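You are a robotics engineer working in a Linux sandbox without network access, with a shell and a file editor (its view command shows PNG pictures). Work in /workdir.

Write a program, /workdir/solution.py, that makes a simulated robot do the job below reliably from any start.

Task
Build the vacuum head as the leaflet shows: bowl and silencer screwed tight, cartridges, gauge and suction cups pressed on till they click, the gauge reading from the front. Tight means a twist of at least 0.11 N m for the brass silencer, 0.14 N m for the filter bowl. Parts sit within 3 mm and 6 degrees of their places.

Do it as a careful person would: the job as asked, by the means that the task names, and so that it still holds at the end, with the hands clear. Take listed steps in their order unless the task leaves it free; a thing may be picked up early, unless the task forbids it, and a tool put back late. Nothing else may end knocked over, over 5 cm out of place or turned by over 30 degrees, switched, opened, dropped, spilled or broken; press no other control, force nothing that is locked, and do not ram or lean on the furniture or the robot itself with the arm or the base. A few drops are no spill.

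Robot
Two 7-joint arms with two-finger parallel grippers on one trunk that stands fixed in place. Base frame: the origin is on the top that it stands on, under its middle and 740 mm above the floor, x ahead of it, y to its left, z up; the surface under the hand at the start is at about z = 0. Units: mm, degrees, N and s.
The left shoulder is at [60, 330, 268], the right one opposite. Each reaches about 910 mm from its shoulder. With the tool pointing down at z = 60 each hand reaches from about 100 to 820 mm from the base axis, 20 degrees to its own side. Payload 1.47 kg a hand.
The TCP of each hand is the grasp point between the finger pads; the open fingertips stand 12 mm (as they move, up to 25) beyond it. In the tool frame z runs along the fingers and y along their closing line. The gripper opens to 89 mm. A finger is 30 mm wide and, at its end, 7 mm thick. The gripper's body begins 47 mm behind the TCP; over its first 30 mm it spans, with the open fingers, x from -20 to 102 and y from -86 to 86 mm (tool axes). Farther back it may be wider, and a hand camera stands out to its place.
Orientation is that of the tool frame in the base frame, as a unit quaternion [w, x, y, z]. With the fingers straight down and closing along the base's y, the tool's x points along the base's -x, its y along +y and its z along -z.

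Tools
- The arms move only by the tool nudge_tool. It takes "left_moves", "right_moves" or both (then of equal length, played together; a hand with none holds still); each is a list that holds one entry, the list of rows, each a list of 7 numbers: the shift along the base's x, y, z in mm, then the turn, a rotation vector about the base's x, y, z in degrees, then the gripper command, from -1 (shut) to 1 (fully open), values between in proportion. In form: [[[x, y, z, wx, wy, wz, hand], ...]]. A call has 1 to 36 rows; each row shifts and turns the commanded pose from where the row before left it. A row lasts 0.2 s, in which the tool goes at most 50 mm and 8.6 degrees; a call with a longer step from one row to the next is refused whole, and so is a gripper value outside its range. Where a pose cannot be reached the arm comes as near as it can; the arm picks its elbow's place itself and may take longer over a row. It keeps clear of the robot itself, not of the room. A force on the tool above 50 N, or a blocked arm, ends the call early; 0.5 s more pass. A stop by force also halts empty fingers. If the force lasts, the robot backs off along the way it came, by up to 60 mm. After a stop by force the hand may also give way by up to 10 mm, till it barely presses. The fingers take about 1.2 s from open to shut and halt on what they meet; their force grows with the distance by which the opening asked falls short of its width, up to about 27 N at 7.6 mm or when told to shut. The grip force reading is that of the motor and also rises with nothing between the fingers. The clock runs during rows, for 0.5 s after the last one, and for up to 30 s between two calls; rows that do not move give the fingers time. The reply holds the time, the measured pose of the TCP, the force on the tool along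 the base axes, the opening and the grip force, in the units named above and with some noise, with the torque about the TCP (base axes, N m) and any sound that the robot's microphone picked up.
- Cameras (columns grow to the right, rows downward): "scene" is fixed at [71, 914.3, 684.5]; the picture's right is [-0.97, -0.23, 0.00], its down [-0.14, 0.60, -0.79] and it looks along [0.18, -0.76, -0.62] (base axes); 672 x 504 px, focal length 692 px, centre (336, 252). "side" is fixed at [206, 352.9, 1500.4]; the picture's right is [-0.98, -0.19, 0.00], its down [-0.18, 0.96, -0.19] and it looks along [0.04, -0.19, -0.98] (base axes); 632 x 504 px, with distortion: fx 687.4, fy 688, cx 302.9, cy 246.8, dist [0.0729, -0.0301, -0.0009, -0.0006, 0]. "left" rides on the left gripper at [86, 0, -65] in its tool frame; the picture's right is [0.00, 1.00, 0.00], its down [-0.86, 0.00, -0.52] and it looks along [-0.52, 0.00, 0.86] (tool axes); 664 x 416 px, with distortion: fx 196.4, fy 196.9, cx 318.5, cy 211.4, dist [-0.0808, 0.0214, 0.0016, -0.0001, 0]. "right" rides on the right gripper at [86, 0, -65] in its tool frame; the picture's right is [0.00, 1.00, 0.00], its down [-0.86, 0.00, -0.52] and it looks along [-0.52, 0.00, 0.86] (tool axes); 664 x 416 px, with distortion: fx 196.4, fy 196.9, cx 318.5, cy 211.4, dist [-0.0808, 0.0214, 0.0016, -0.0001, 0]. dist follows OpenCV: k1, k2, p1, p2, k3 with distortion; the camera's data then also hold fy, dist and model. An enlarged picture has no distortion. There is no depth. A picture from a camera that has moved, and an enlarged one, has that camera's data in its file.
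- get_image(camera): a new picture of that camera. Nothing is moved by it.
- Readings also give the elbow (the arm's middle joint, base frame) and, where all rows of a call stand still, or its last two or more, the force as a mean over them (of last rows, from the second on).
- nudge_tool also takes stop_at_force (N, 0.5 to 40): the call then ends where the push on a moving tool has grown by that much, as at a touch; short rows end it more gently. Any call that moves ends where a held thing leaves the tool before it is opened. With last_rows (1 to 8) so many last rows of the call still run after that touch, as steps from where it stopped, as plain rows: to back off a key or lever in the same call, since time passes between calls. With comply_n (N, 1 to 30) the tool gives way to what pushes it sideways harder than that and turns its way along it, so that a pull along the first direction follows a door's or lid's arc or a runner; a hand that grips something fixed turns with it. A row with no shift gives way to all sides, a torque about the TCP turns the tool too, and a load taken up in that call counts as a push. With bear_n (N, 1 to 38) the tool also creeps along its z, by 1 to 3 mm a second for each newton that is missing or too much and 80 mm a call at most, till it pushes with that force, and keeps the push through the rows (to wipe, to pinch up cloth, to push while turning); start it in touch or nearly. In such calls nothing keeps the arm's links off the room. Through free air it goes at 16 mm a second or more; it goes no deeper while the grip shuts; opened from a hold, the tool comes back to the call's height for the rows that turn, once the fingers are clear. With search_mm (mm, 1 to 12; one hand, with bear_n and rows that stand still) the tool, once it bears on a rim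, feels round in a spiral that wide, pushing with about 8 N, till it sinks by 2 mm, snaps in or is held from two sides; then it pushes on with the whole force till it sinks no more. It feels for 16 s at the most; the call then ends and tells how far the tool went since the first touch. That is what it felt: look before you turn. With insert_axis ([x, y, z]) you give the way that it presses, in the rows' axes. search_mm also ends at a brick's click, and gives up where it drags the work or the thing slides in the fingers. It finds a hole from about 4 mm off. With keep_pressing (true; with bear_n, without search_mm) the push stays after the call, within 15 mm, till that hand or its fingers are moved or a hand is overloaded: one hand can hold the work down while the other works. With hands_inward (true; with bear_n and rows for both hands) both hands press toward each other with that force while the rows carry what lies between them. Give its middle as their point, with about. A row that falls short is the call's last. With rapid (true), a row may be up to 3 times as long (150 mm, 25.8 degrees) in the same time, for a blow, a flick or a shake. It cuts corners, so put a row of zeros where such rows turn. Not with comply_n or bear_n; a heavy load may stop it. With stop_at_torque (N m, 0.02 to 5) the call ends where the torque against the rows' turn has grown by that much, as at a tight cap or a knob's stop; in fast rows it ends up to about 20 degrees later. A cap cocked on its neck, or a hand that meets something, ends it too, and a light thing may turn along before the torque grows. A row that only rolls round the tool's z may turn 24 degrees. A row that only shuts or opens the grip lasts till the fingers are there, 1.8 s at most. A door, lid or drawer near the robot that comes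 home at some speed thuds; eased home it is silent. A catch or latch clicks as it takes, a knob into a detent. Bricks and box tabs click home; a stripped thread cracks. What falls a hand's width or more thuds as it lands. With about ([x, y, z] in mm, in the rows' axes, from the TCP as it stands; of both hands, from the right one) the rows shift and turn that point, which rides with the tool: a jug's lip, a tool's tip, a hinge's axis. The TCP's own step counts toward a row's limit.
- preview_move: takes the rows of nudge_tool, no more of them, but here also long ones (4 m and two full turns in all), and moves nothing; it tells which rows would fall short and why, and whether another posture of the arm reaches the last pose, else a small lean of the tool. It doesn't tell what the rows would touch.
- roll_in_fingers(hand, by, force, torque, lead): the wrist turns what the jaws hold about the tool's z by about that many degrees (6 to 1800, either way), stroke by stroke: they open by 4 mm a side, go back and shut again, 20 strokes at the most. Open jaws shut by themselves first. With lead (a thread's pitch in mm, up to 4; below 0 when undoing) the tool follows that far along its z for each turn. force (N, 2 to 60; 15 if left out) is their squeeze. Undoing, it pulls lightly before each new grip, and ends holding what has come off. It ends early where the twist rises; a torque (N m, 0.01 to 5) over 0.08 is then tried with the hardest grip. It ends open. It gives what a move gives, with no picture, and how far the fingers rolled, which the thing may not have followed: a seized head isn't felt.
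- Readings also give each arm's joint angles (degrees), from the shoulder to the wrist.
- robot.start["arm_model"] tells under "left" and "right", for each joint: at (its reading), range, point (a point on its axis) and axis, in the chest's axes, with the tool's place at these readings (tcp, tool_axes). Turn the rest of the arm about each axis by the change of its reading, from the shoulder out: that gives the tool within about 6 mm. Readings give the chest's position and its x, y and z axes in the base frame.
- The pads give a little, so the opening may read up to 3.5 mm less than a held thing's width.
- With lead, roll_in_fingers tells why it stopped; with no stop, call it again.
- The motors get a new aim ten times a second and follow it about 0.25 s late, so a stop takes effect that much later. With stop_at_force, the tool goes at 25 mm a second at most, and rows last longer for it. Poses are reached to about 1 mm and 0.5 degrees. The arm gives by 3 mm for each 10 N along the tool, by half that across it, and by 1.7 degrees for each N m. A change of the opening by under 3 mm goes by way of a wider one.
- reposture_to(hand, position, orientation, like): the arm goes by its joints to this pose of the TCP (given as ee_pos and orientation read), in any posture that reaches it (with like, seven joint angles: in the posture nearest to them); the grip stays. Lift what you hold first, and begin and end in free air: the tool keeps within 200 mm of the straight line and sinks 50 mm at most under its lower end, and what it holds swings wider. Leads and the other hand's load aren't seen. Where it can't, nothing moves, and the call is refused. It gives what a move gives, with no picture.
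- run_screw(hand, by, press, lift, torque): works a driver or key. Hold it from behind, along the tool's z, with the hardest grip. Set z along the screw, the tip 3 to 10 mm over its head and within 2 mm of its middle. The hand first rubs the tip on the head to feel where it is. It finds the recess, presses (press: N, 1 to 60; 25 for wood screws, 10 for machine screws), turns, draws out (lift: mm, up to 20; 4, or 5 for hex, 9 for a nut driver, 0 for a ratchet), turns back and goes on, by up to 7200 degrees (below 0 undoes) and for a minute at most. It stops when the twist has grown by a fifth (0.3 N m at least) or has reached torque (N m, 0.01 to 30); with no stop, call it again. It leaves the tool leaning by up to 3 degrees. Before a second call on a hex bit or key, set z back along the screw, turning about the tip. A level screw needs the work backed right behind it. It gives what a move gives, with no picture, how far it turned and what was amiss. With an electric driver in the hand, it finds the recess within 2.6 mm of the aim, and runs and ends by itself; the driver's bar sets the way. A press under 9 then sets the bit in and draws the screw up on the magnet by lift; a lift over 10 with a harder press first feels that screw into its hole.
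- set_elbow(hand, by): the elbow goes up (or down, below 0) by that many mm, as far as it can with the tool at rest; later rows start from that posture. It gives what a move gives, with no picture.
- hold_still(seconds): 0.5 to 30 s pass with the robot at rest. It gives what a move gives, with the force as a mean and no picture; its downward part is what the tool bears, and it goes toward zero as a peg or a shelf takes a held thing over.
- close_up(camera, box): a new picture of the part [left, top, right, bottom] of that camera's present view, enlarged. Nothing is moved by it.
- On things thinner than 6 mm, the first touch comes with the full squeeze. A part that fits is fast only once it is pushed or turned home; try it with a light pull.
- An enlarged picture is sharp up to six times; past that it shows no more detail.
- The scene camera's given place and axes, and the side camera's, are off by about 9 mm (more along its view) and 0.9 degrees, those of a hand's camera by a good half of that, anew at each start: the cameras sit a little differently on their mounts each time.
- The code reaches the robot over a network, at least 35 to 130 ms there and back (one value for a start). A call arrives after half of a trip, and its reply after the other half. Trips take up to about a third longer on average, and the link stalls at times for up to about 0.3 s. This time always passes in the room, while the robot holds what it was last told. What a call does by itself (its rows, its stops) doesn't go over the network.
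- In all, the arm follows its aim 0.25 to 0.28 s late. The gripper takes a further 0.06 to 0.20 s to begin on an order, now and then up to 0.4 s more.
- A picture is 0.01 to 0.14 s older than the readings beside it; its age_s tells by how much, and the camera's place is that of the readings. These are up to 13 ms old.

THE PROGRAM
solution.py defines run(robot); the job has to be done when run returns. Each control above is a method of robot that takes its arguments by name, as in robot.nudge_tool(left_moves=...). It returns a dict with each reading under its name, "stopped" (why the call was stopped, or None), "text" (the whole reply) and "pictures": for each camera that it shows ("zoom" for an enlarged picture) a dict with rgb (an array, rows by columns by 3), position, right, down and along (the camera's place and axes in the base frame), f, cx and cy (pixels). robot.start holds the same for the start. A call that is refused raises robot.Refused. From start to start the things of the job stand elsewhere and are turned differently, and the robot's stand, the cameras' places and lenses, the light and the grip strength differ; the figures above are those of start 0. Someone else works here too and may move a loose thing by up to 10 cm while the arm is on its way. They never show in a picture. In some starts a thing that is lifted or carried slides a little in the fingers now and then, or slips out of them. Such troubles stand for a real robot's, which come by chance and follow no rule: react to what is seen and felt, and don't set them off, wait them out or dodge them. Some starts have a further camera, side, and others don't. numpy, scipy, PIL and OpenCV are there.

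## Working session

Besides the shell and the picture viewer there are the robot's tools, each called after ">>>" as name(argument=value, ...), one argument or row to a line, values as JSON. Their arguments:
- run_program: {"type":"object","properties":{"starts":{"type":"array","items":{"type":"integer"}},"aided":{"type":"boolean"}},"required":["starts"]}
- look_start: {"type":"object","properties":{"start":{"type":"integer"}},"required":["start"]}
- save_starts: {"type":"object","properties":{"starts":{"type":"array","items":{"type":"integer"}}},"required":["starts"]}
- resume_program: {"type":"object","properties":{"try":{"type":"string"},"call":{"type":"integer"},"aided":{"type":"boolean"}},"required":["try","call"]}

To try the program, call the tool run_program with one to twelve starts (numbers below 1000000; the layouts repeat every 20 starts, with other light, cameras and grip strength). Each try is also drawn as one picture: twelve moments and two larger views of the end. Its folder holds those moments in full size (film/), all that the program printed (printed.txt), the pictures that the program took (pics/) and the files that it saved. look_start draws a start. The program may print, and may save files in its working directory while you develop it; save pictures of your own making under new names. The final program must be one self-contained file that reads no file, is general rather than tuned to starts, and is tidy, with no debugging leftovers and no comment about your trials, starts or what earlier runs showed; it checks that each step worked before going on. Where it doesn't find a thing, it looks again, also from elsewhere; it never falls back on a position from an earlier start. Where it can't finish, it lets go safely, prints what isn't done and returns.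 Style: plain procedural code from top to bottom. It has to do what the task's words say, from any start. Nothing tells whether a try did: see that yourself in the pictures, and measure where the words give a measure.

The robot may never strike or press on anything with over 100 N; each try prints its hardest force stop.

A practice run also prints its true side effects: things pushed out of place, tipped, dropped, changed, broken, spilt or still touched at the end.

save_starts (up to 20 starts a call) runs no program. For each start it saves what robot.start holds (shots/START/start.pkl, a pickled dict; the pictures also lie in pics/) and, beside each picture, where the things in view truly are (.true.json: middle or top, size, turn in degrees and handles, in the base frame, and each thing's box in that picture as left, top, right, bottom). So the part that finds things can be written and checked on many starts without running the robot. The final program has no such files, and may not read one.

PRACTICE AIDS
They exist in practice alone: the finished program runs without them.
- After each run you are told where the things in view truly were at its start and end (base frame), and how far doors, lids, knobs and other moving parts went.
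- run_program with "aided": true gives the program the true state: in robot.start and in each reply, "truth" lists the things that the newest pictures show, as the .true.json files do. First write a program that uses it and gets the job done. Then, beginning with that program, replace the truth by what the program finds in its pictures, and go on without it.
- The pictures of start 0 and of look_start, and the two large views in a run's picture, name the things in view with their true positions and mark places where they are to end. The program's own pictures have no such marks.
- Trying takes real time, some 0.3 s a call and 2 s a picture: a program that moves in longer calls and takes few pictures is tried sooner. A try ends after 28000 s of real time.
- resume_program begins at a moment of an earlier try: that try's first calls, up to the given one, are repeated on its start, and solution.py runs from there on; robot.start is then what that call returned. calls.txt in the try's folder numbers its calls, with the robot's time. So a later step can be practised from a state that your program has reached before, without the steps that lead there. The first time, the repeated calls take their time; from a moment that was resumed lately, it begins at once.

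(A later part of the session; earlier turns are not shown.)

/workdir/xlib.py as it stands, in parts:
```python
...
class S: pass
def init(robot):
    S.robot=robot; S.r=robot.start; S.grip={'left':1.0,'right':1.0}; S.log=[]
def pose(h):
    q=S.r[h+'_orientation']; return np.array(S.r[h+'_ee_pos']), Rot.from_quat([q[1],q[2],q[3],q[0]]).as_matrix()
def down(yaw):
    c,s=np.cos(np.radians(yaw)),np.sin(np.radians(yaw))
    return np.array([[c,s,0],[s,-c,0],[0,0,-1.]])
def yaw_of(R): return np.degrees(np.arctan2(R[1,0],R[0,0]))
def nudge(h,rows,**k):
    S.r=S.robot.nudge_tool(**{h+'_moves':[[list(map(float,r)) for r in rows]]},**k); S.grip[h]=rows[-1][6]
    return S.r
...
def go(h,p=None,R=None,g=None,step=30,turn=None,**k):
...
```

```bash
cd /workdir; R=$(ls -d runs/* | tail -1); cut -c1-330 $R/printed.txt | grep -v "^right\|^left_\|^chest"; python3 - <<E
import pickle,cv2,numpy as np
L=pickle.load(open('$R/log.pkl','rb'))
ims=[cv2.resize(l['pic']['rgb'],(398,249)) for l in L]
while len(ims)%4: ims.append(ims[0]*0)
cv2.imwrite('/tmp/b.png',np.vstack([np.hstack(ims[i:i+4]) for i in range(0,len(ims),4)])[...,::-1])
E
```

```text
element grip t16.2 d[6.6 1.6] z48.1 yaw12 F[0.2, -0.4, -0.2] Tz0.0 gap23.0 | [210.0, 363.0, 18.0] [0.0, 36.0] y31.0 t0 |  {}
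inhand [ 5.7  0.  48.2]
element hover t30.8 d[0.3 0.5] z126.3 yaw-0 F[-0.2, 0.0, -0.2] Tz-0.03 gap23.0 | [399.0, 95.0, 96.0] [78.0, 114.0] y18.0 t0 |  {}
seat tcp z 99.1 rim 121.1
element down t33.3 d[-0.   0.7] z115.1 yaw-0 F[0.5, -0.2, -0.6] Tz-0.04 gap23.0 | [399.0, 95.0, 85.0] [67.0, 103.0] y18.0 t0 | stopped in row 10 (left hand): the force on the tool changed by as much as was asked; the  {'stopped in row 10 (left hand)': "the force on the tool changed by as much as was asked; the commanded pose now
element bear5 t35.1 d[-1.2  0.4] z107.1 yaw0 F[4.8, -1.2, 0.4] Tz-0.01 gap23.0 | [398.0, 95.0, 77.0] [59.0, 95.0] y18.0 t0 |  {}
element bear10 t36.8 d[-1.3  0.2] z98.1 yaw0 F[6.9, -0.8, 3.6] Tz0.03 gap23.0 | [397.0, 95.0, 68.0] [50.0, 86.0] y18.0 t0 |  {}
element off t40.4 d[1.4 0.7] z164.4 yaw0 F[-0.3, -0.6, 0.3] Tz-0.02 gap36.2 | [398.0, 95.0, 68.0] [50.0, 86.0] y18.0 t0 |  {}
bowl grip t56.0 d[0.2 0.1] z46.7 yaw-90 F[0.5, -0.2, 0.1] Tz-0.01 gap40.4 | [467.0, 285.0, 22.0] [0.0, 43.0] y103.0 t0 |  {}
inhand [ 0.2  0.  46.7]
bowl hover t67.6 d[-0.2 -0.2] z137.8 yaw-90 F[0.2, 0.0, 0.5] Tz-0.01 gap40.4 | [398.0, 94.0, 113.0] [91.0, 134.0] y103.0 t0 |  {}
seat tcp z 97.7 rim 133.7
bowl down t73.3 d[-0.1  0.4] z102.6 yaw-90 F[1.2, -0.5, 0.0] Tz0.0 gap40.4 | [398.0, 95.0, 78.0] [56.0, 99.0] y103.0 t0 | stopped in row 26 (left hand): the force on the tool changed by as much as was asked; the  {'stopped in row 26 (left hand)': "the force on the tool changed by as much as was asked; the commanded pose now lies
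bowl bear5 t74.7 d[-0.1  0.4] z102.6 yaw-90 F[-1.5, 2.1, 4.5] Tz-0.01 gap40.4 | [398.0, 95.0, 78.0] [56.0, 99.0] y103.0 t0 |  {}
bowl roll t92.8 d[ 0.  -0.2] z101.8 yaw-90 F[-0.3, -0.2, 0.4] Tz-0.05 gap60.3 | [398.0, 95.0, 77.0] [55.0, 98.0] y-77.0 t0 |  {'fingers rolled': 180.0, 'strokes': 3}
.3
fingers rolled: 180.0
strokes: 3
bowl roll t111.3 d[-1.   0.1] z100.9 yaw-90 F[0.5, 0.2, 0.2] Tz0.01 gap60.3 | [398.0, 95.0, 76.0] [54.0, 97.0] y103.0 t0 |  {'fingers rolled': 180.0, 'strokes': 3}
bowl roll t129.8 d[0.2 0. ] z100.4 yaw-90 F[0.7, 0.4, -0.2] Tz-0.01 gap60.3 | [398.0, 95.0, 75.0] [53.0, 96.0] y-77.0 t0 |  {'fingers rolled': 180.0, 'strokes': 3}
bowl roll t148.7 d[-0.5 -1.3] z100.1 yaw-91 F[-0.4, 1.1, 1.1] Tz0.0 gap60.3 | [398.0, 95.0, 74.0] [52.0, 95.0] y102.0 t0 |  {'fingers rolled': 180.0, 'strokes': 3}
bowl roll t167.3 d[0.2 0.2] z99.6 yaw-90 F[-0.8, 0.0, 0.4] Tz-0.01 gap60.3 | [398.0, 95.0, 73.0] [51.0, 94.0] y-79.0 t0 |  {'fingers rolled': 180.0, 'strokes': 3}
bowl roll t194.6 d[-0.1  0.4] z98.8 yaw-33 F[-0.6, -1.0, -0.2] Tz-0.02 gap60.7 | [398.0, 95.0, 72.0] [50.0, 93.0] y112.0 t0 | the twist at the wrist rose to the torque asked for {'fingers rolled': 137.0, 'strokes': 4}
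ght_orientation: [0.0, 0.0, 1.0, 0.0]
fingers rolled: 137.0
strokes: 4
stopped: the twist at the wrist rose to the torque asked for
bowl off t197.9 d[-0.2  0.5] z168.4 yaw-33 F[-0.3, 0.4, 0.0] Tz0.03 gap51.9 | [398.0, 95.0, 72.0] [50.0, 93.0] y112.0 t0 |  {}
silencer grip t212.4 d[ 0.  -0.7] z60.6 yaw-90 F[0.6, -0.2, -0.4] Tz0.01 gap20.9 | [223.0, 32.0, 34.0] [10.0, 58.0] y-90.0 t0 |  {}
inhand [-0.7  0.  50.6]
silencer hover t224.7 d[-0.1 -1.2] z107.3 yaw-90 F[-0.3, -1.8, 0.0] Tz0.0 gap20.9 | [402.0, 13.0, 80.0] [56.0, 104.0] y-90.0 t0 |  {}
seat tcp z 91.6 rim 101.6
silencer down t226.6 d[-0.1 -1.4] z99.9 yaw-90 F[-0.8, 0.9, 0.9] Tz-0.02 gap20.9 | [403.0, 13.0, 73.0] [49.0, 97.0] y-90.0 t0 | stopped in row 6 (left hand): the force on the tool changed by as much as was asked; the c {'stopped in row 6 (left hand)': "the force on the tool changed by as much as was asked; the commanded pose now
silencer bear5 t228.0 d[ 0.2 -1.6] z99.8 yaw-90 F[-2.3, 3.3, 5.6] Tz-0.02 gap20.9 | [403.0, 13.0, 73.0] [49.0, 97.0] y-90.0 t1 |  {}
silencer roll t245.1 d[ 0.5 -0.2] z96.3 yaw-90 F[0.5, 0.3, 0.4] Tz0.01 gap31.7 | [402.0, 15.0, 68.0] [44.0, 92.0] y89.0 t0 |  {'fingers rolled': 180.0, 'strokes': 3}
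eft_gripper_force: 0.0
fingers rolled: 180.0
strokes: 3
silencer roll t262.6 d[-0.3  1.2] z95.3 yaw-90 F[-0.1, 0.1, 0.8] Tz0.0 gap31.7 | [402.0, 15.0, 67.0] [43.0, 91.0] y-92.0 t0 |  {'fingers rolled': 180.0, 'strokes': 3}
silencer roll t280.9 d[-0.2  1.2] z95.0 yaw-90 F[0.0, 0.0, 1.0] Tz0.01 gap31.7 | [402.0, 15.0, 67.0] [43.0, 91.0] y88.0 t0 |  {'fingers rolled': 180.0, 'strokes': 3}
silencer roll t298.5 d[-0.5  1.6] z94.2 yaw-90 F[-0.3, 0.6, -0.1] Tz-0.01 gap31.7 | [402.0, 15.0, 66.0] [42.0, 90.0] y-91.0 t0 |  {'fingers rolled': 180.0, 'strokes': 3}
silencer roll t316.1 d[-0.3  0.8] z93.5 yaw-90 F[0.2, -0.4, 0.0] Tz-0.01 gap31.7 | [402.0, 15.0, 65.0] [41.0, 89.0] y88.0 t0 |  {'fingers rolled': 180.0, 'strokes': 3}
silencer roll t333.8 d[-0.2  1.1] z93.0 yaw-91 F[-0.9, 0.0, -0.1] Tz0.0 gap32.0 | [402.0, 15.0, 65.0] [41.0, 89.0] y-92.0 t0 |  {'fingers rolled': 180.0, 'strokes': 3}
silencer roll t348.7 d[-0.1  1. ] z92.5 yaw166 F[-0.1, 0.1, -0.4] Tz-0.01 gap31.8 | [402.0, 15.0, 64.0] [40.0, 88.0] y167.0 t0 | the twist at the wrist rose to the torque asked for {'fingers rolled': 85.0, 'strokes': 3}
ht_orientation: [0.0, 0.0, 1.0, 0.0]
fingers rolled: 85.0
strokes: 3
stopped: the twist at the wrist rose to the torque asked for
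silencer off t351.9 d[0.1 0.4] z163.0 yaw166 F[-0.6, 1.2, 0.5] Tz0.03 gap32.8 | [402.0, 15.0, 64.0] [40.0, 88.0] y167.0 t0 |  {}
cartridge grip t368.4 d[0.4 0.3] z56.7 yaw-90 F[-0.5, -0.7, 0.5] Tz-0.03 gap20.7 | [223.0, 128.0, 26.0] [4.0, 47.0] y-90.0 t0 |  {}
inhand [-0.1  0.  52.7]
cartridge hover t379.4 d[-0.1  0.1] z108.3 yaw-90 F[-0.9, -0.3, 0.0] Tz0.01 gap20.7 | [337.0, 117.0, 77.0] [55.0, 99.0] y-90.0 t1 |  {}
seat tcp z 80.7 rim 103.7
cartridge down t383.2 d[-0.6  0.7] z88.3 yaw-90 F[0.9, 0.5, -1.0] Tz0.0 gap20.7 | [336.0, 118.0, 57.0] [36.0, 79.0] y-90.0 t1 | stopped in row 16 (left hand): the force on the tool changed by as much as was asked; the  {'stopped in row 16 (left hand)': "the force on the tool changed by as much as was asked; the commanded pose no
cartridge bear8 t384.9 d[-0.2  0.6] z87.3 yaw-90 F[-3.4, 2.5, 9.3] Tz0.02 gap20.7 | [336.0, 118.0, 56.0] [34.0, 78.0] y-90.0 t0 |  {}
cartridge bear12 t386.7 d[-0.4  0.5] z85.4 yaw-90 F[-4.3, 3.2, 10.8] Tz-0.01 gap20.7 | [336.0, 118.0, 54.0] [32.0, 76.0] y-90.0 t1 |  {}
cartridge bear16 t388.4 d[0.  0.4] z81.9 yaw-90 F[-6.3, 3.9, 15.8] Tz-0.01 gap20.7 | [336.0, 118.0, 51.0] [29.0, 72.0] y-90.0 t1 |  {'heard': 'snap'}
cartridge bear20 t390.2 d[0.1 0.4] z81.8 yaw-90 F[-8.6, 7.6, 22.0] Tz-0.01 gap20.7 | [336.0, 118.0, 51.0] [29.0, 72.0] y-90.0 t1 |  {}
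cartridge bear25 t391.9 d[0.1 0.3] z81.7 yaw-90 F[-8.0, 7.2, 25.0] Tz0.01 gap20.7 | [336.0, 118.0, 50.0] [29.0, 72.0] y-90.0 t1 |  {}
cartridge bear30 t393.7 d[ 0.2 -0.5] z79.0 yaw-90 F[-12.2, 6.3, 28.4] Tz0.0 gap20.7 | [336.0, 118.0, 50.0] [29.0, 72.0] y-90.0 t1 |  {}
cartridge off t397.6 d[-0.6 -0.3] z139.4 yaw-90 F[0.0, 0.3, -1.0] Tz0.0 gap32.6 | [336.0, 118.0, 51.0] [29.0, 72.0] y-90.0 t1 |  {}
gauge grip t412.0 d[ 0.2 -0.2] z56.3 yaw-90 F[0.1, 0.5, 0.2] Tz0.04 gap40.1 | [223.0, -24.0, 27.0] [4.0, 50.0] y-90.0 t0 |  {}
inhand [ 0.   0.  52.3]
gauge hover t425.0 d[-1.  -0.3] z109.0 yaw-90 F[0.5, -0.6, 0.0] Tz0.01 gap40.1 | [338.0, -15.0, 80.0] [57.0, 103.0] y-90.0 t1 |  {}
seat tcp z 84.3 rim 103.3
gauge down t429.2 d[-0.8  0.1] z84.2 yaw-90 F[0.8, 0.7, -4.3] Tz-0.04 gap40.1 | [338.0, -14.0, 55.0] [32.0, 78.0] y-90.0 t0 | stopped in row 18 (left hand): the force on the tool changed by as much as was asked; the  {'heard': 'snap', 'stopped in row 18 (left hand)': "the force on the tool changed by as much as was asked; the co
gauge bear8 t431.0 d[-0.7  0.1] z84.1 yaw-90 F[-3.4, 6.6, 9.0] Tz0.01 gap40.1 | [338.0, -14.0, 55.0] [32.0, 78.0] y-90.0 t0 |  {}
gauge bear12 t432.8 d[-0.7  0. ] z84.1 yaw-90 F[-5.4, 10.6, 14.2] Tz0.03 gap40.1 | [338.0, -14.0, 55.0] [32.0, 78.0] y-90.0 t0 |  {}
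gauge bear16 t434.5 d[-0.7  0. ] z84.1 yaw-90 F[-5.6, 10.7, 17.0] Tz-0.03 gap40.1 | [338.0, -14.0, 55.0] [32.0, 78.0] y-90.0 t0 |  {}
gauge bear20 t436.3 d[-0.6  0. ] z84.1 yaw-90 F[-7.1, 13.2, 22.3] Tz-0.06 gap40.1 | [338.0, -14.0, 55.0] [32.0, 78.0] y-90.0 t0 |  {}
gauge bear25 t438.0 d[-0.6 -0.1] z84.0 yaw-90 F[-8.5, 13.9, 24.1] Tz-0.11 gap40.1 | [338.0, -14.0, 55.0] [32.0, 78.0] y-90.0 t0 |  {}
gauge bear30 t439.8 d[-0.4 -0.7] z82.4 yaw-90 F[-8.1, 13.4, 28.1] Tz-0.05 gap40.1 | [338.0, -14.0, 55.0] [32.0, 78.0] y-90.0 t0 |  {}
gauge off t443.5 d[ 0.7 -0.7] z141.4 yaw-90 F[-0.5, 0.4, -0.6] Tz0.01 gap51.7 | [338.0, -14.0, 55.0] [32.0, 78.0] y-90.0 t0 |  {}
sleeve grip t459.3 d[-0.1 -0.6] z46.8 yaw-90 F[0.0, 1.0, 0.6] Tz-0.01 gap0.1 | [327.0, 264.0, 20.0] [0.0, 40.0] y-51.0 t0 |  {}
inhand [-0.3  0.  46.8]
sleeve hover t471.9 d[-0.7 -0.4] z172.1 yaw180 F[-0.4, -0.8, 0.4] Tz0.01 gap0.1 | [327.0, 264.0, 20.0] [0.0, 40.0] y-51.0 t0 |  {}
seat tcp z 97.8 rim 166.8
sleeve down t476.7 d[-0.1 -0.4] z144.7 yaw180 F[0.6, 0.1, 0.5] Tz0.06 gap0.1 | [327.0, 264.0, 20.0] [0.0, 40.0] y-51.0 t0 | stopped in row 21 (left hand): the force on the tool changed by as much as was asked; the  {'stopped in row 21 (left hand)': "the force on the tool changed by as much as was asked; the commanded pose now li
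sleeve bear5 t478.4 d[ 0.1 -0.5] z144.6 yaw180 F[-2.0, 1.0, 3.8] Tz0.02 gap0.1 | [327.0, 264.0, 20.0] [0.0, 40.0] y-51.0 t0 |  {}
sleeve bear10 t480.2 d[ 0.1 -0.5] z144.6 yaw180 F[-4.8, -0.6, 11.7] Tz-0.01 gap0.1 | [327.0, 264.0, 20.0] [0.0, 40.0] y-51.0 t0 |  {}
sleeve off t484.0 d[ 0.5 -0.2] z210.3 yaw180 F[-0.6, 0.1, 0.6] Tz-0.02 gap34.0 | [327.0, 264.0, 20.0] [0.0, 40.0] y-51.0 t0 |  {}
sleeve grip t498.5 d[-0.3 -0.2] z46.3 yaw-90 F[0.3, -0.1, 0.3] Tz0.03 gap22.0 | [515.0, 383.0, 20.0] [0.0, 40.0] y-85.0 t0 |  {}
inhand [-0.1  0.  46.3]
sleeve hover t512.0 d[-0.3  0.5] z172.1 yaw-180 F[0.0, 0.3, 0.3] Tz-0.01 gap22.0 | [330.0, 185.0, 146.0] [126.0, 166.0] y-175.0 t0 |  {}
seat tcp z 97.3 rim 166.3
sleeve down t519.8 d[0.3 1. ] z117.8 yaw-180 F[0.9, 0.2, -1.1] Tz-0.01 gap22.0 | [331.0, 185.0, 92.0] [71.0, 112.0] y-175.0 t0 |  {}
sleeve down t523.8 d[0.6 0.8] z96.5 yaw-180 F[-0.3, -0.7, 0.4] Tz-0.02 gap22.0 | [331.0, 185.0, 70.0] [50.0, 90.0] y-175.0 t0 | stopped in row 16 (left hand): the force on the tool changed by as much as was asked; the  {'stopped in row 16 (left hand)': "the force on the tool changed by as much as was asked; the commanded pose no
sleeve bear5 t525.5 d[0.8 0.8] z96.5 yaw-180 F[-3.0, 1.6, 5.5] Tz-0.02 gap22.0 | [331.0, 185.0, 70.0] [50.0, 90.0] y-175.0 t0 |  {}
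sleeve bear10 t527.3 d[0.9 0.8] z96.5 yaw-180 F[-4.6, 2.3, 10.7] Tz-0.03 gap22.0 | [331.0, 185.0, 70.0] [50.0, 90.0] y-175.0 t0 |  {}
sleeve off t530.8 d[ 0.7 -0. ] z162.5 yaw-180 F[0.2, -0.3, -0.2] Tz0.01 gap33.9 | [331.0, 185.0, 70.0] [50.0, 90.0] y-175.0 t0 |  {}
bar grip t550.3 d[-0.2  0.2] z26.3 yaw-37 F[-0.9, 0.8, 1.0] Tz-0.01 gap28.1 | [214.0, 236.0, 6.0] [0.0, 12.0] y-127.0 t0 |  {}
inhand [ 0.2  0.  26.3]
bar hover t561.0 d[-0.1  0. ] z151.4 yaw0 F[1.1, 0.0, -0.7] Tz0.03 gap28.1 | [368.0, 184.0, 131.0] [125.0, 137.0] y-90.0 t0 |  {}
seat tcp z 117.3 rim 146.3
bar down t564.4 d[0.5 0.7] z135.2 yaw0 F[-0.3, 0.3, -0.3] Tz0.05 gap28.1 | [368.0, 184.0, 115.0] [109.0, 121.0] y-90.0 t0 | stopped in row 14 (left hand): the force on the tool changed by as much as was asked; the  {'stopped in row 14 (left hand)': "the force on the tool changed by as much as was asked; the commanded pose now li
bar bear5 t566.1 d[0.6 0.5] z135.2 yaw0 F[-3.4, 4.2, 5.7] Tz0.04 gap28.1 | [368.0, 184.0, 115.0] [109.0, 121.0] y-90.0 t0 |  {}
bar bear10 t567.9 d[0.9 0.5] z131.1 yaw0 F[0.3, 1.3, -1.7] Tz0.02 gap28.1 | [368.0, 184.0, 111.0] [104.0, 117.0] y-90.0 t0 |  {}
bar off t570.8 d[1.  0.3] z200.6 yaw0 F[-0.5, -0.4, 0.1] Tz-0.01 gap39.7 | [368.0, 185.0, 93.0] [82.0, 105.0] y-90.0 t6 |  {}
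cup grip t589.4 d[ 0.3 -0.2] z43.5 yaw-90 F[-0.5, 0.1, 0.5] Tz0.02 gap40.7 | [275.0, -190.0, 21.0] [0.0, 43.0] y-88.0 t0 |  {}
inhand [-0.1  0.  43.5]
cup hover t603.7 d[-1.  -0.8] z169.4 yaw180 F[-0.1, 0.3, 0.2] Tz-0.01 gap40.7 | [404.0, 184.0, 147.0] [126.0, 169.0] y-178.0 t1 |  {}
seat tcp z 146.5 rim 163.5
cup down t607.2 d[-0.4  0.6] z152.3 yaw180 F[3.1, 0.0, 0.2] Tz0.0 gap40.7 | [404.0, 185.0, 130.0] [108.0, 152.0] y-178.0 t1 | stopped in row 14 (left hand): the force on the tool changed by as much as was asked; the  {'stopped in row 14 (left hand)': "the force on the tool changed by as much as was asked; the commanded pose now 
cup bear8 t608.9 d[-0.3  0.5] z149.9 yaw-180 F[2.3, 0.4, 1.5] Tz-0.04 gap40.7 | [405.0, 185.0, 128.0] [106.0, 150.0] y-178.0 t1 |  {}
cup bear12 t610.7 d[0.5 0.5] z145.8 yaw-180 F[1.0, 3.2, 12.0] Tz-0.03 gap40.7 | [405.0, 185.0, 124.0] [102.0, 145.0] y-178.0 t0 |  {'heard': 'snap'}
cup bear16 t612.4 d[0.5 0.5] z145.8 yaw-180 F[-2.4, 5.3, 16.8] Tz-0.05 gap40.7 | [405.0, 185.0, 124.0] [102.0, 145.0] y-178.0 t0 |  {}
cup bear20 t614.2 d[0.5 0.5] z145.7 yaw-180 F[-1.7, 5.4, 19.6] Tz-0.04 gap40.7 | [405.0, 185.0, 124.0] [102.0, 145.0] y-178.0 t0 |  {}
cup bear25 t615.9 d[0.6 0.5] z145.7 yaw-180 F[-7.1, 9.2, 27.3] Tz0.02 gap40.7 | [405.0, 185.0, 124.0] [102.0, 145.0] y-178.0 t0 |  {}
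cup bear30 t617.7 d[0.6 0.5] z145.5 yaw-180 F[-7.0, 9.2, 31.2] Tz-0.02 gap40.7 | [405.0, 185.0, 124.0] [102.0, 145.0] y-178.0 t0 |  {}
cup off t621.2 d[-2.5  1.4] z203.2 yaw-180 F[-0.3, 0.1, 0.4] Tz0.01 gap51.4 | [405.0, 185.0, 124.0] [102.0, 145.0] y-178.0 t0 |  {}
```

View /tmp/b.png

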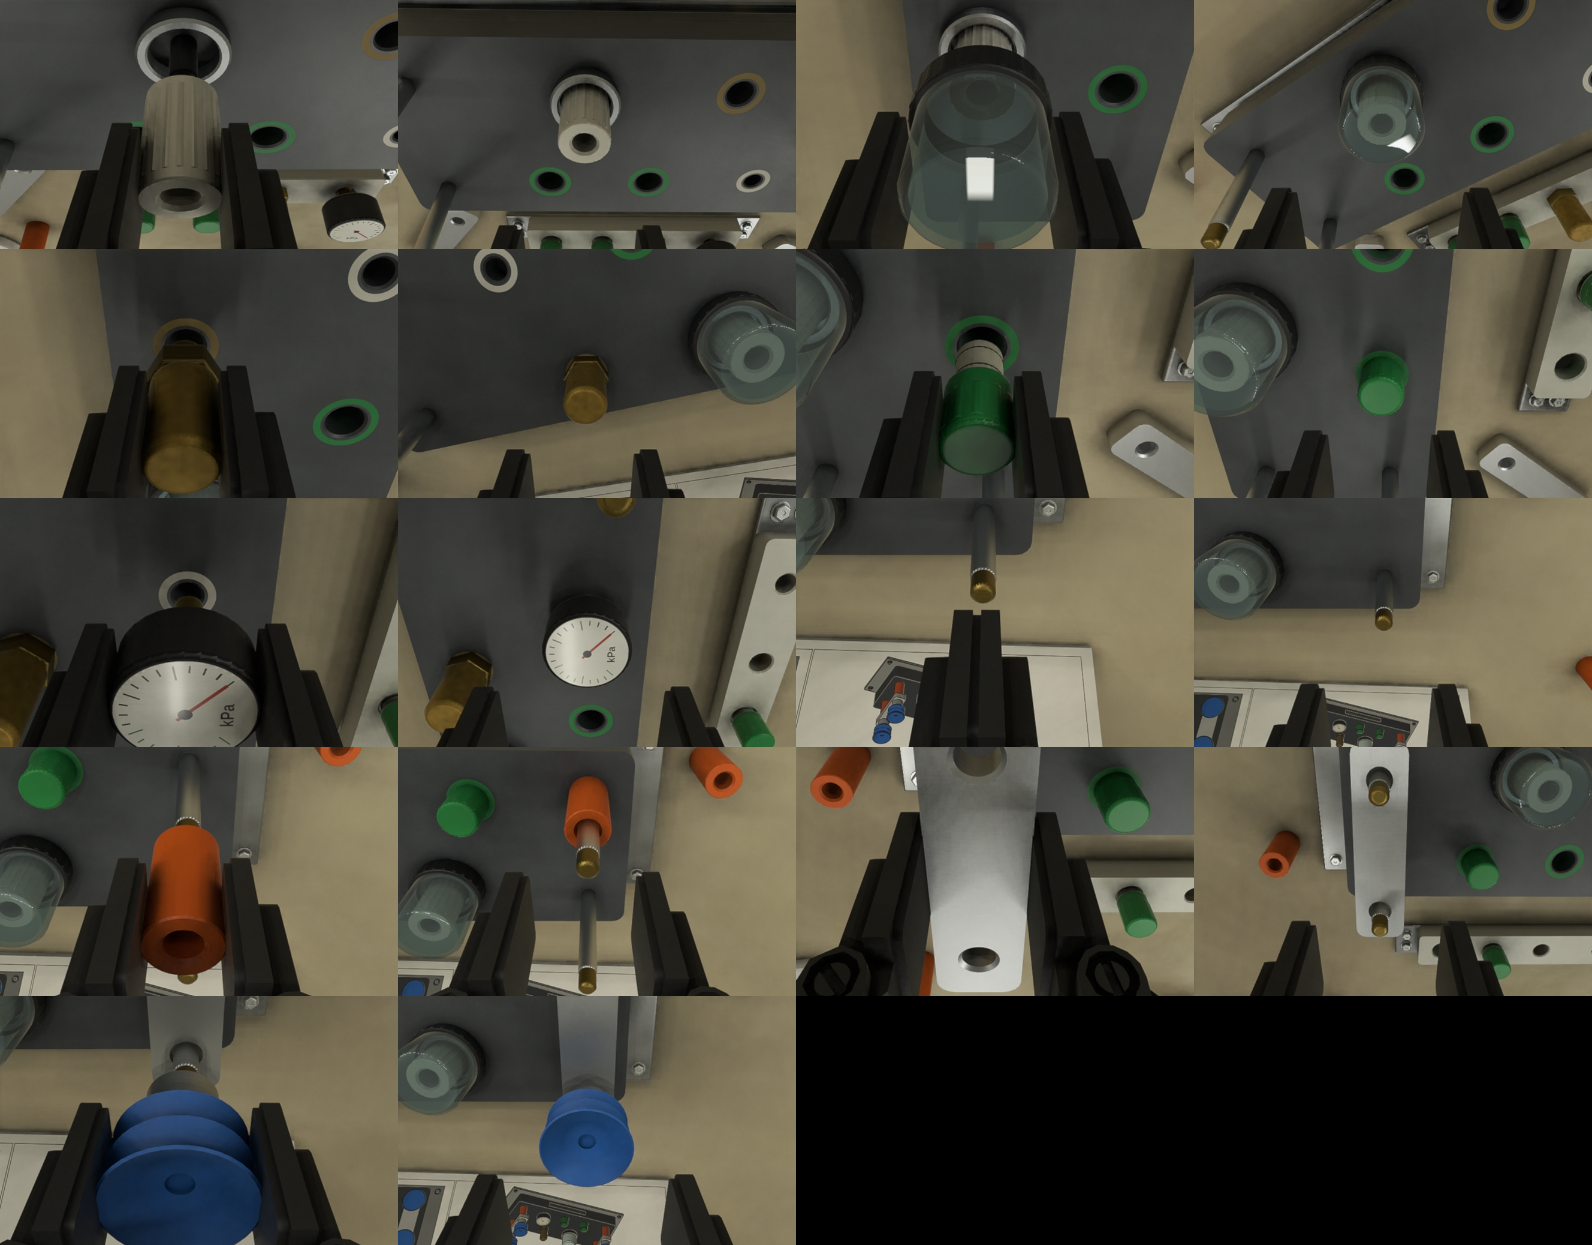

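```bash
cd /workdir
grep -n roll runs/006_start0/calls.txt | tail -3; cat > /tmp/body.py <<'E'
def run(robot):
    init(robot); h='left'
    def G(mm): return mm/89*2-1
    def tr(n): return [(t['yaw'],t['foot_top_z'][0]) for t in S.r['truth'] if n in t['name']]
    for n,xy,z,w in (('silencer',None,None,21),('bowl',[398.2,94.3],97,40)):
        if xy is not None:
            go(h,[xy[0],xy[1],200],down(330),g=G(60)); go(h,[xy[0],xy[1],z],step=10); go(h,[xy[0],xy[1],z])
        nudge(h,[[0,0,0,0,0,0,-1]])
        for k in range(22):
            nudge(h,[[0,0,0,0,0,-(2 if k<10 else 5)*(k>0),-1]]+[[0,0,0,0,0,0,-1]]*2); heard=S.r.get('heard'); T=[S.r['left_wrist_torque'][2]]
            for j in range(3): S.r=robot.hold_still(seconds=.5); T.append(S.r['left_wrist_torque'][2])
            print(n,'yaw %.1f'%yaw_of(pose(h)[1]),T,round(np.mean(T),3),tr(n),heard)
            if heard: break
        nudge(h,[[0,0,0,0,0,0,G(w+12)]]); q,Q=pose(h); go(h,[q[0],q[1],200])
E
cat xlib.py /tmp/body.py > solution.py
```

```text
84:84 316.1 s roll_in_fingers
85:85 333.8 s roll_in_fingers
86:86 348.7 s roll_in_fingers
```

>>> resume_program(
  try="006_start0",
  call=86,
  aided=true,
)

```text
start 0: the program ran to its end; ended at 544 s after 185 calls; force stops 0; side effects: none; picture: runs/007_start0/film.png
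truly, at the start (base frame, mm): filter element middle [210.0, 363.0, 18.0], turned 31.0 degrees; orange buffer sleeve middle [120.0, 239.0, 20.0], turned -164.0 degrees; orange buffer sleeve middle [345.0, 479.0, 20.0], turned -87.0 degrees; orange buffer sleeve middle [400.0, 305.0, 20.0], turned -50.0 degrees; orange buffer sleeve middle [515.0, 383.0, 20.0], turned -85.0 degrees; tie bar middle [214.0, 236.0, 6.0], turned -127.0 degrees; tie bar middle [173.0, -147.0, 6.0], turned 153.0 degrees; ejector cartridge middle [223.0, 128.0, 26.0], turned -90.0 degrees; ejector cartridge middle [223.0, 80.0, 26.0], turned -90.0 degrees; brass silencer middle [223.0, 32.0, 34.0], turned -90.0 degrees; vacuum gauge middle [223.0, -24.0, 27.0], turned -90.0 degrees; filter bowl middle [467.0, 285.0, 22.0], turned 103.0 degrees; blue suction cup middle [275.0, -190.0, 21.0], turned -88.0 degrees; blue suction cup middle [388.0, -215.0, 21.0], turned -104.0 degrees; blue suction cup middle [470.0, -187.0, 21.0], turned 101.0 degrees; blue suction cup middle [563.0, -272.0, 21.0], turned -41.0 degrees
truly, at the end (base frame, mm): filter element middle [398.0, 95.0, 68.0], turned 18.0 degrees; orange buffer sleeve middle [120.0, 239.0, 20.0], turned -164.0 degrees; orange buffer sleeve middle [345.0, 479.0, 20.0], turned -87.0 degrees; orange buffer sleeve middle [400.0, 305.0, 20.0], turned -50.0 degrees; orange buffer sleeve middle [515.0, 383.0, 20.0], turned -85.0 degrees; tie bar middle [214.0, 236.0, 6.0], turned -127.0 degrees; tie bar middle [173.0, -147.0, 6.0], turned 153.0 degrees; ejector cartridge middle [223.0, 128.0, 26.0], turned -90.0 degrees; ejector cartridge middle [223.0, 80.0, 26.0], turned -90.0 degrees; brass silencer middle [402.0, 15.0, 64.0],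 turned 160.0 degrees; vacuum gauge middle [223.0, -24.0, 27.0], turned -90.0 degrees; filter bowl middle [398.0, 95.0, 72.0], turned 112.0 degrees; blue suction cup middle [275.0, -190.0, 21.0], turned -88.0 degrees; blue suction cup middle [388.0, -215.0, 21.0], turned -104.0 degrees; blue suction cup middle [470.0, -187.0, 21.0], turned 101.0 degrees; blue suction cup middle [563.0, -272.0, 21.0], turned -41.0 degrees
0.21, 0.15, 0.11, 0.1] 0.142 [(160.0, 40.0)] None
silencer yaw 149.7 [0.21, 0.24, 0.15, 0.14] 0.185 [(160.0, 40.0)] None
silencer yaw 148.0 [0.23, 0.23, 0.21, 0.22] 0.222 [(160.0, 40.0)] None
silencer yaw 142.9 [0.27, 0.25, 0.23, 0.23] 0.245 [(160.0, 40.0)] None
silencer yaw 138.1 [0.27, 0.19, 0.18, 0.18] 0.205 [(160.0, 40.0)] None
silencer yaw 132.6 [0.16, 0.14, 0.1, 0.12] 0.13 [(160.0, 40.0)] None
silencer yaw 127.9 [0.23, 0.14, 0.16, 0.19] 0.18 [(160.0, 40.0)] None
silencer yaw 122.6 [0.23, 0.26, 0.17, 0.19] 0.213 [(160.0, 40.0)] None
silencer yaw 117.5 [0.29, 0.23, 0.22, 0.21] 0.238 [(160.0, 40.0)] None
silencer yaw 112.6 [0.12, 0.15, 0.09, 0.13] 0.122 [(160.0, 40.0)] None
silencer yaw 107.5 [0.17, 0.12, 0.12, 0.07] 0.12 [(160.0, 40.0)] None
silencer yaw 102.5 [0.19, 0.15, 0.1, 0.09] 0.132 [(160.0, 40.0)] None
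silencer yaw 97.7 [0.22, 0.2, 0.2, 0.21] 0.208 [(160.0, 40.0)] None
silencer yaw 92.6 [0.07, 0.09, 0.04, 0.06] 0.065 [(160.0, 40.0)] None
silencer yaw 92.6 [0.03, 0.08, 0.03, 0.06] 0.05 [(160.0, 40.0)] None
bowl yaw 90.2 [-0.02, 0.0, 0.01, -0.03] -0.01 [(112.0, 50.0)] None
bowl yaw 90.2 [-0.01, 0.01, 0.0, -0.04] -0.01 [(112.0, 50.0)] None
bowl yaw 90.2 [0.03, 0.01, 0.01, -0.02] 0.008 [(112.0, 50.0)] None
bowl yaw 90.2 [0.01, 0.01, 0.0, -0.02] 0.0 [(112.0, 50.0)] None
bowl yaw 90.2 [0.01, -0.03, 0.01, 0.01] 0.0 [(112.0, 50.0)] None
bowl yaw 90.2 [0.02, 0.02, 0.01, 0.0] 0.012 [(112.0, 50.0)] None
bowl yaw 90.2 [-0.01, -0.01, 0.01, 0.0] -0.002 [(112.0, 50.0)] None
bowl yaw 90.2 [-0.01, -0.01, 0.0, -0.02] -0.01 [(112.0, 50.0)] None
bowl yaw 90.2 [0.03, 0.01, 0.0, 0.03] 0.018 [(112.0, 50.0)] None
bowl yaw 90.2 [0.03, 0.0, 0.02, -0.02] 0.008 [(112.0, 50.0)] None
bowl yaw 90.2 [0.0, -0.05, 0.01, 0.0] -0.01 [(112.0, 50.0)] None
bowl yaw 90.2 [0.02, 0.03, 0.0, 0.02] 0.018 [(112.0, 50.0)] None
bowl yaw 90.2 [0.02, -0.02, 0.0, -0.01] -0.002 [(112.0, 50.0)] None
bowl yaw 90.2 [0.0, -0.01, 0.02, -0.05] -0.01 [(112.0, 50.0)] None
bowl yaw 90.2 [0.01, -0.01, 0.02, 0.0] 0.005 [(112.0, 50.0)] None
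bowl yaw 90.2 [0.01, -0.05, 0.01, 0.01] -0.005 [(112.0, 50.0)] None
bowl yaw 90.2 [-0.02, -0.02, 0.02, -0.02] -0.01 [(112.0, 50.0)] None
bowl yaw 90.2 [-0.01, -0.03, -0.02, -0.02] -0.02 [(112.0, 50.0)] None
bowl yaw 90.2 [0.03, -0.04, -0.02, 0.0] -0.008 [(112.0, 50.0)] None
bowl yaw 90.2 [0.0, -0.01, -0.01, -0.02] -0.01 [(112.0, 50.0)] None
bowl yaw 90.2 [0.02, 0.01, 0.02, -0.02] 0.008 [(112.0, 50.0)] None
bowl yaw 90.2 [0.02, 0.01, 0.0, 0.0] 0.008 [(112.0, 50.0)] None
```

```bash
cd /workdir; R=$(ls -d runs/* | tail -1); cut -c1-130 $R/printed.txt
```

```text
silencer yaw 165.6 [0.0, -0.01, 0.01, 0.0] 0.0 [(167.0, 40.0)] None
silencer yaw 163.7 [0.22, 0.11, 0.14, 0.11] 0.145 [(165.0, 40.0)] None
silencer yaw 161.6 [0.17, 0.17, 0.11, 0.12] 0.143 [(163.0, 40.0)] None
silencer yaw 159.7 [0.2, 0.16, 0.11, 0.09] 0.14 [(161.0, 40.0)] None
silencer yaw 157.7 [0.18, 0.18, 0.16, 0.15] 0.168 [(160.0, 40.0)] None
silencer yaw 155.8 [0.19, 0.17, 0.18, 0.16] 0.175 [(160.0, 40.0)] None
silencer yaw 153.8 [0.16, 0.19, 0.14, 0.1] 0.148 [(160.0, 40.0)] None
silencer yaw 151.8 [0.21, 0.15, 0.11, 0.1] 0.142 [(160.0, 40.0)] None
silencer yaw 149.7 [0.21, 0.24, 0.15, 0.14] 0.185 [(160.0, 40.0)] None
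silencer yaw 148.0 [0.23, 0.23, 0.21, 0.22] 0.222 [(160.0, 40.0)] None
silencer yaw 142.9 [0.27, 0.25, 0.23, 0.23] 0.245 [(160.0, 40.0)] None
silencer yaw 138.1 [0.27, 0.19, 0.18, 0.18] 0.205 [(160.0, 40.0)] None
silencer yaw 132.6 [0.16, 0.14, 0.1, 0.12] 0.13 [(160.0, 40.0)] None
silencer yaw 127.9 [0.23, 0.14, 0.16, 0.19] 0.18 [(160.0, 40.0)] None
silencer yaw 122.6 [0.23, 0.26, 0.17, 0.19] 0.213 [(160.0, 40.0)] None
silencer yaw 117.5 [0.29, 0.23, 0.22, 0.21] 0.238 [(160.0, 40.0)] None
silencer yaw 112.6 [0.12, 0.15, 0.09, 0.13] 0.122 [(160.0, 40.0)] None
silencer yaw 107.5 [0.17, 0.12, 0.12, 0.07] 0.12 [(160.0, 40.0)] None
silencer yaw 102.5 [0.19, 0.15, 0.1, 0.09] 0.132 [(160.0, 40.0)] None
silencer yaw 97.7 [0.22, 0.2, 0.2, 0.21] 0.208 [(160.0, 40.0)] None
silencer yaw 92.6 [0.07, 0.09, 0.04, 0.06] 0.065 [(160.0, 40.0)] None
silencer yaw 92.6 [0.03, 0.08, 0.03, 0.06] 0.05 [(160.0, 40.0)] None
bowl yaw 90.2 [-0.02, 0.0, 0.01, -0.03] -0.01 [(112.0, 50.0)] None
bowl yaw 90.2 [-0.01, 0.01, 0.0, -0.04] -0.01 [(112.0, 50.0)] None
bowl yaw 90.2 [0.03, 0.01, 0.01, -0.02] 0.008 [(112.0, 50.0)] None
bowl yaw 90.2 [0.01, 0.01, 0.0, -0.02] 0.0 [(112.0, 50.0)] None
bowl yaw 90.2 [0.01, -0.03, 0.01, 0.01] 0.0 [(112.0, 50.0)] None
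bowl yaw 90.2 [0.02, 0.02, 0.01, 0.0] 0.012 [(112.0, 50.0)] None
bowl yaw 90.2 [-0.01, -0.01, 0.01, 0.0] -0.002 [(112.0, 50.0)] None
bowl yaw 90.2 [-0.01, -0.01, 0.0, -0.02] -0.01 [(112.0, 50.0)] None
bowl yaw 90.2 [0.03, 0.01, 0.0, 0.03] 0.018 [(112.0, 50.0)] None
bowl yaw 90.2 [0.03, 0.0, 0.02, -0.02] 0.008 [(112.0, 50.0)] None
bowl yaw 90.2 [0.0, -0.05, 0.01, 0.0] -0.01 [(112.0, 50.0)] None
bowl yaw 90.2 [0.02, 0.03, 0.0, 0.02] 0.018 [(112.0, 50.0)] None
bowl yaw 90.2 [0.02, -0.02, 0.0, -0.01] -0.002 [(112.0, 50.0)] None
bowl yaw 90.2 [0.0, -0.01, 0.02, -0.05] -0.01 [(112.0, 50.0)] None
bowl yaw 90.2 [0.01, -0.01, 0.02, 0.0] 0.005 [(112.0, 50.0)] None
bowl yaw 90.2 [0.01, -0.05, 0.01, 0.01] -0.005 [(112.0, 50.0)] None
bowl yaw 90.2 [-0.02, -0.02, 0.02, -0.02] -0.01 [(112.0, 50.0)] None
bowl yaw 90.2 [-0.01, -0.03, -0.02, -0.02] -0.02 [(112.0, 50.0)] None
bowl yaw 90.2 [0.03, -0.04, -0.02, 0.0] -0.008 [(112.0, 50.0)] None
bowl yaw 90.2 [0.0, -0.01, -0.01, -0.02] -0.01 [(112.0, 50.0)] None
bowl yaw 90.2 [0.02, 0.01, 0.02, -0.02] 0.008 [(112.0, 50.0)] None
bowl yaw 90.2 [0.02, 0.01, 0.0, 0.0] 0.008 [(112.0, 50.0)] None
```

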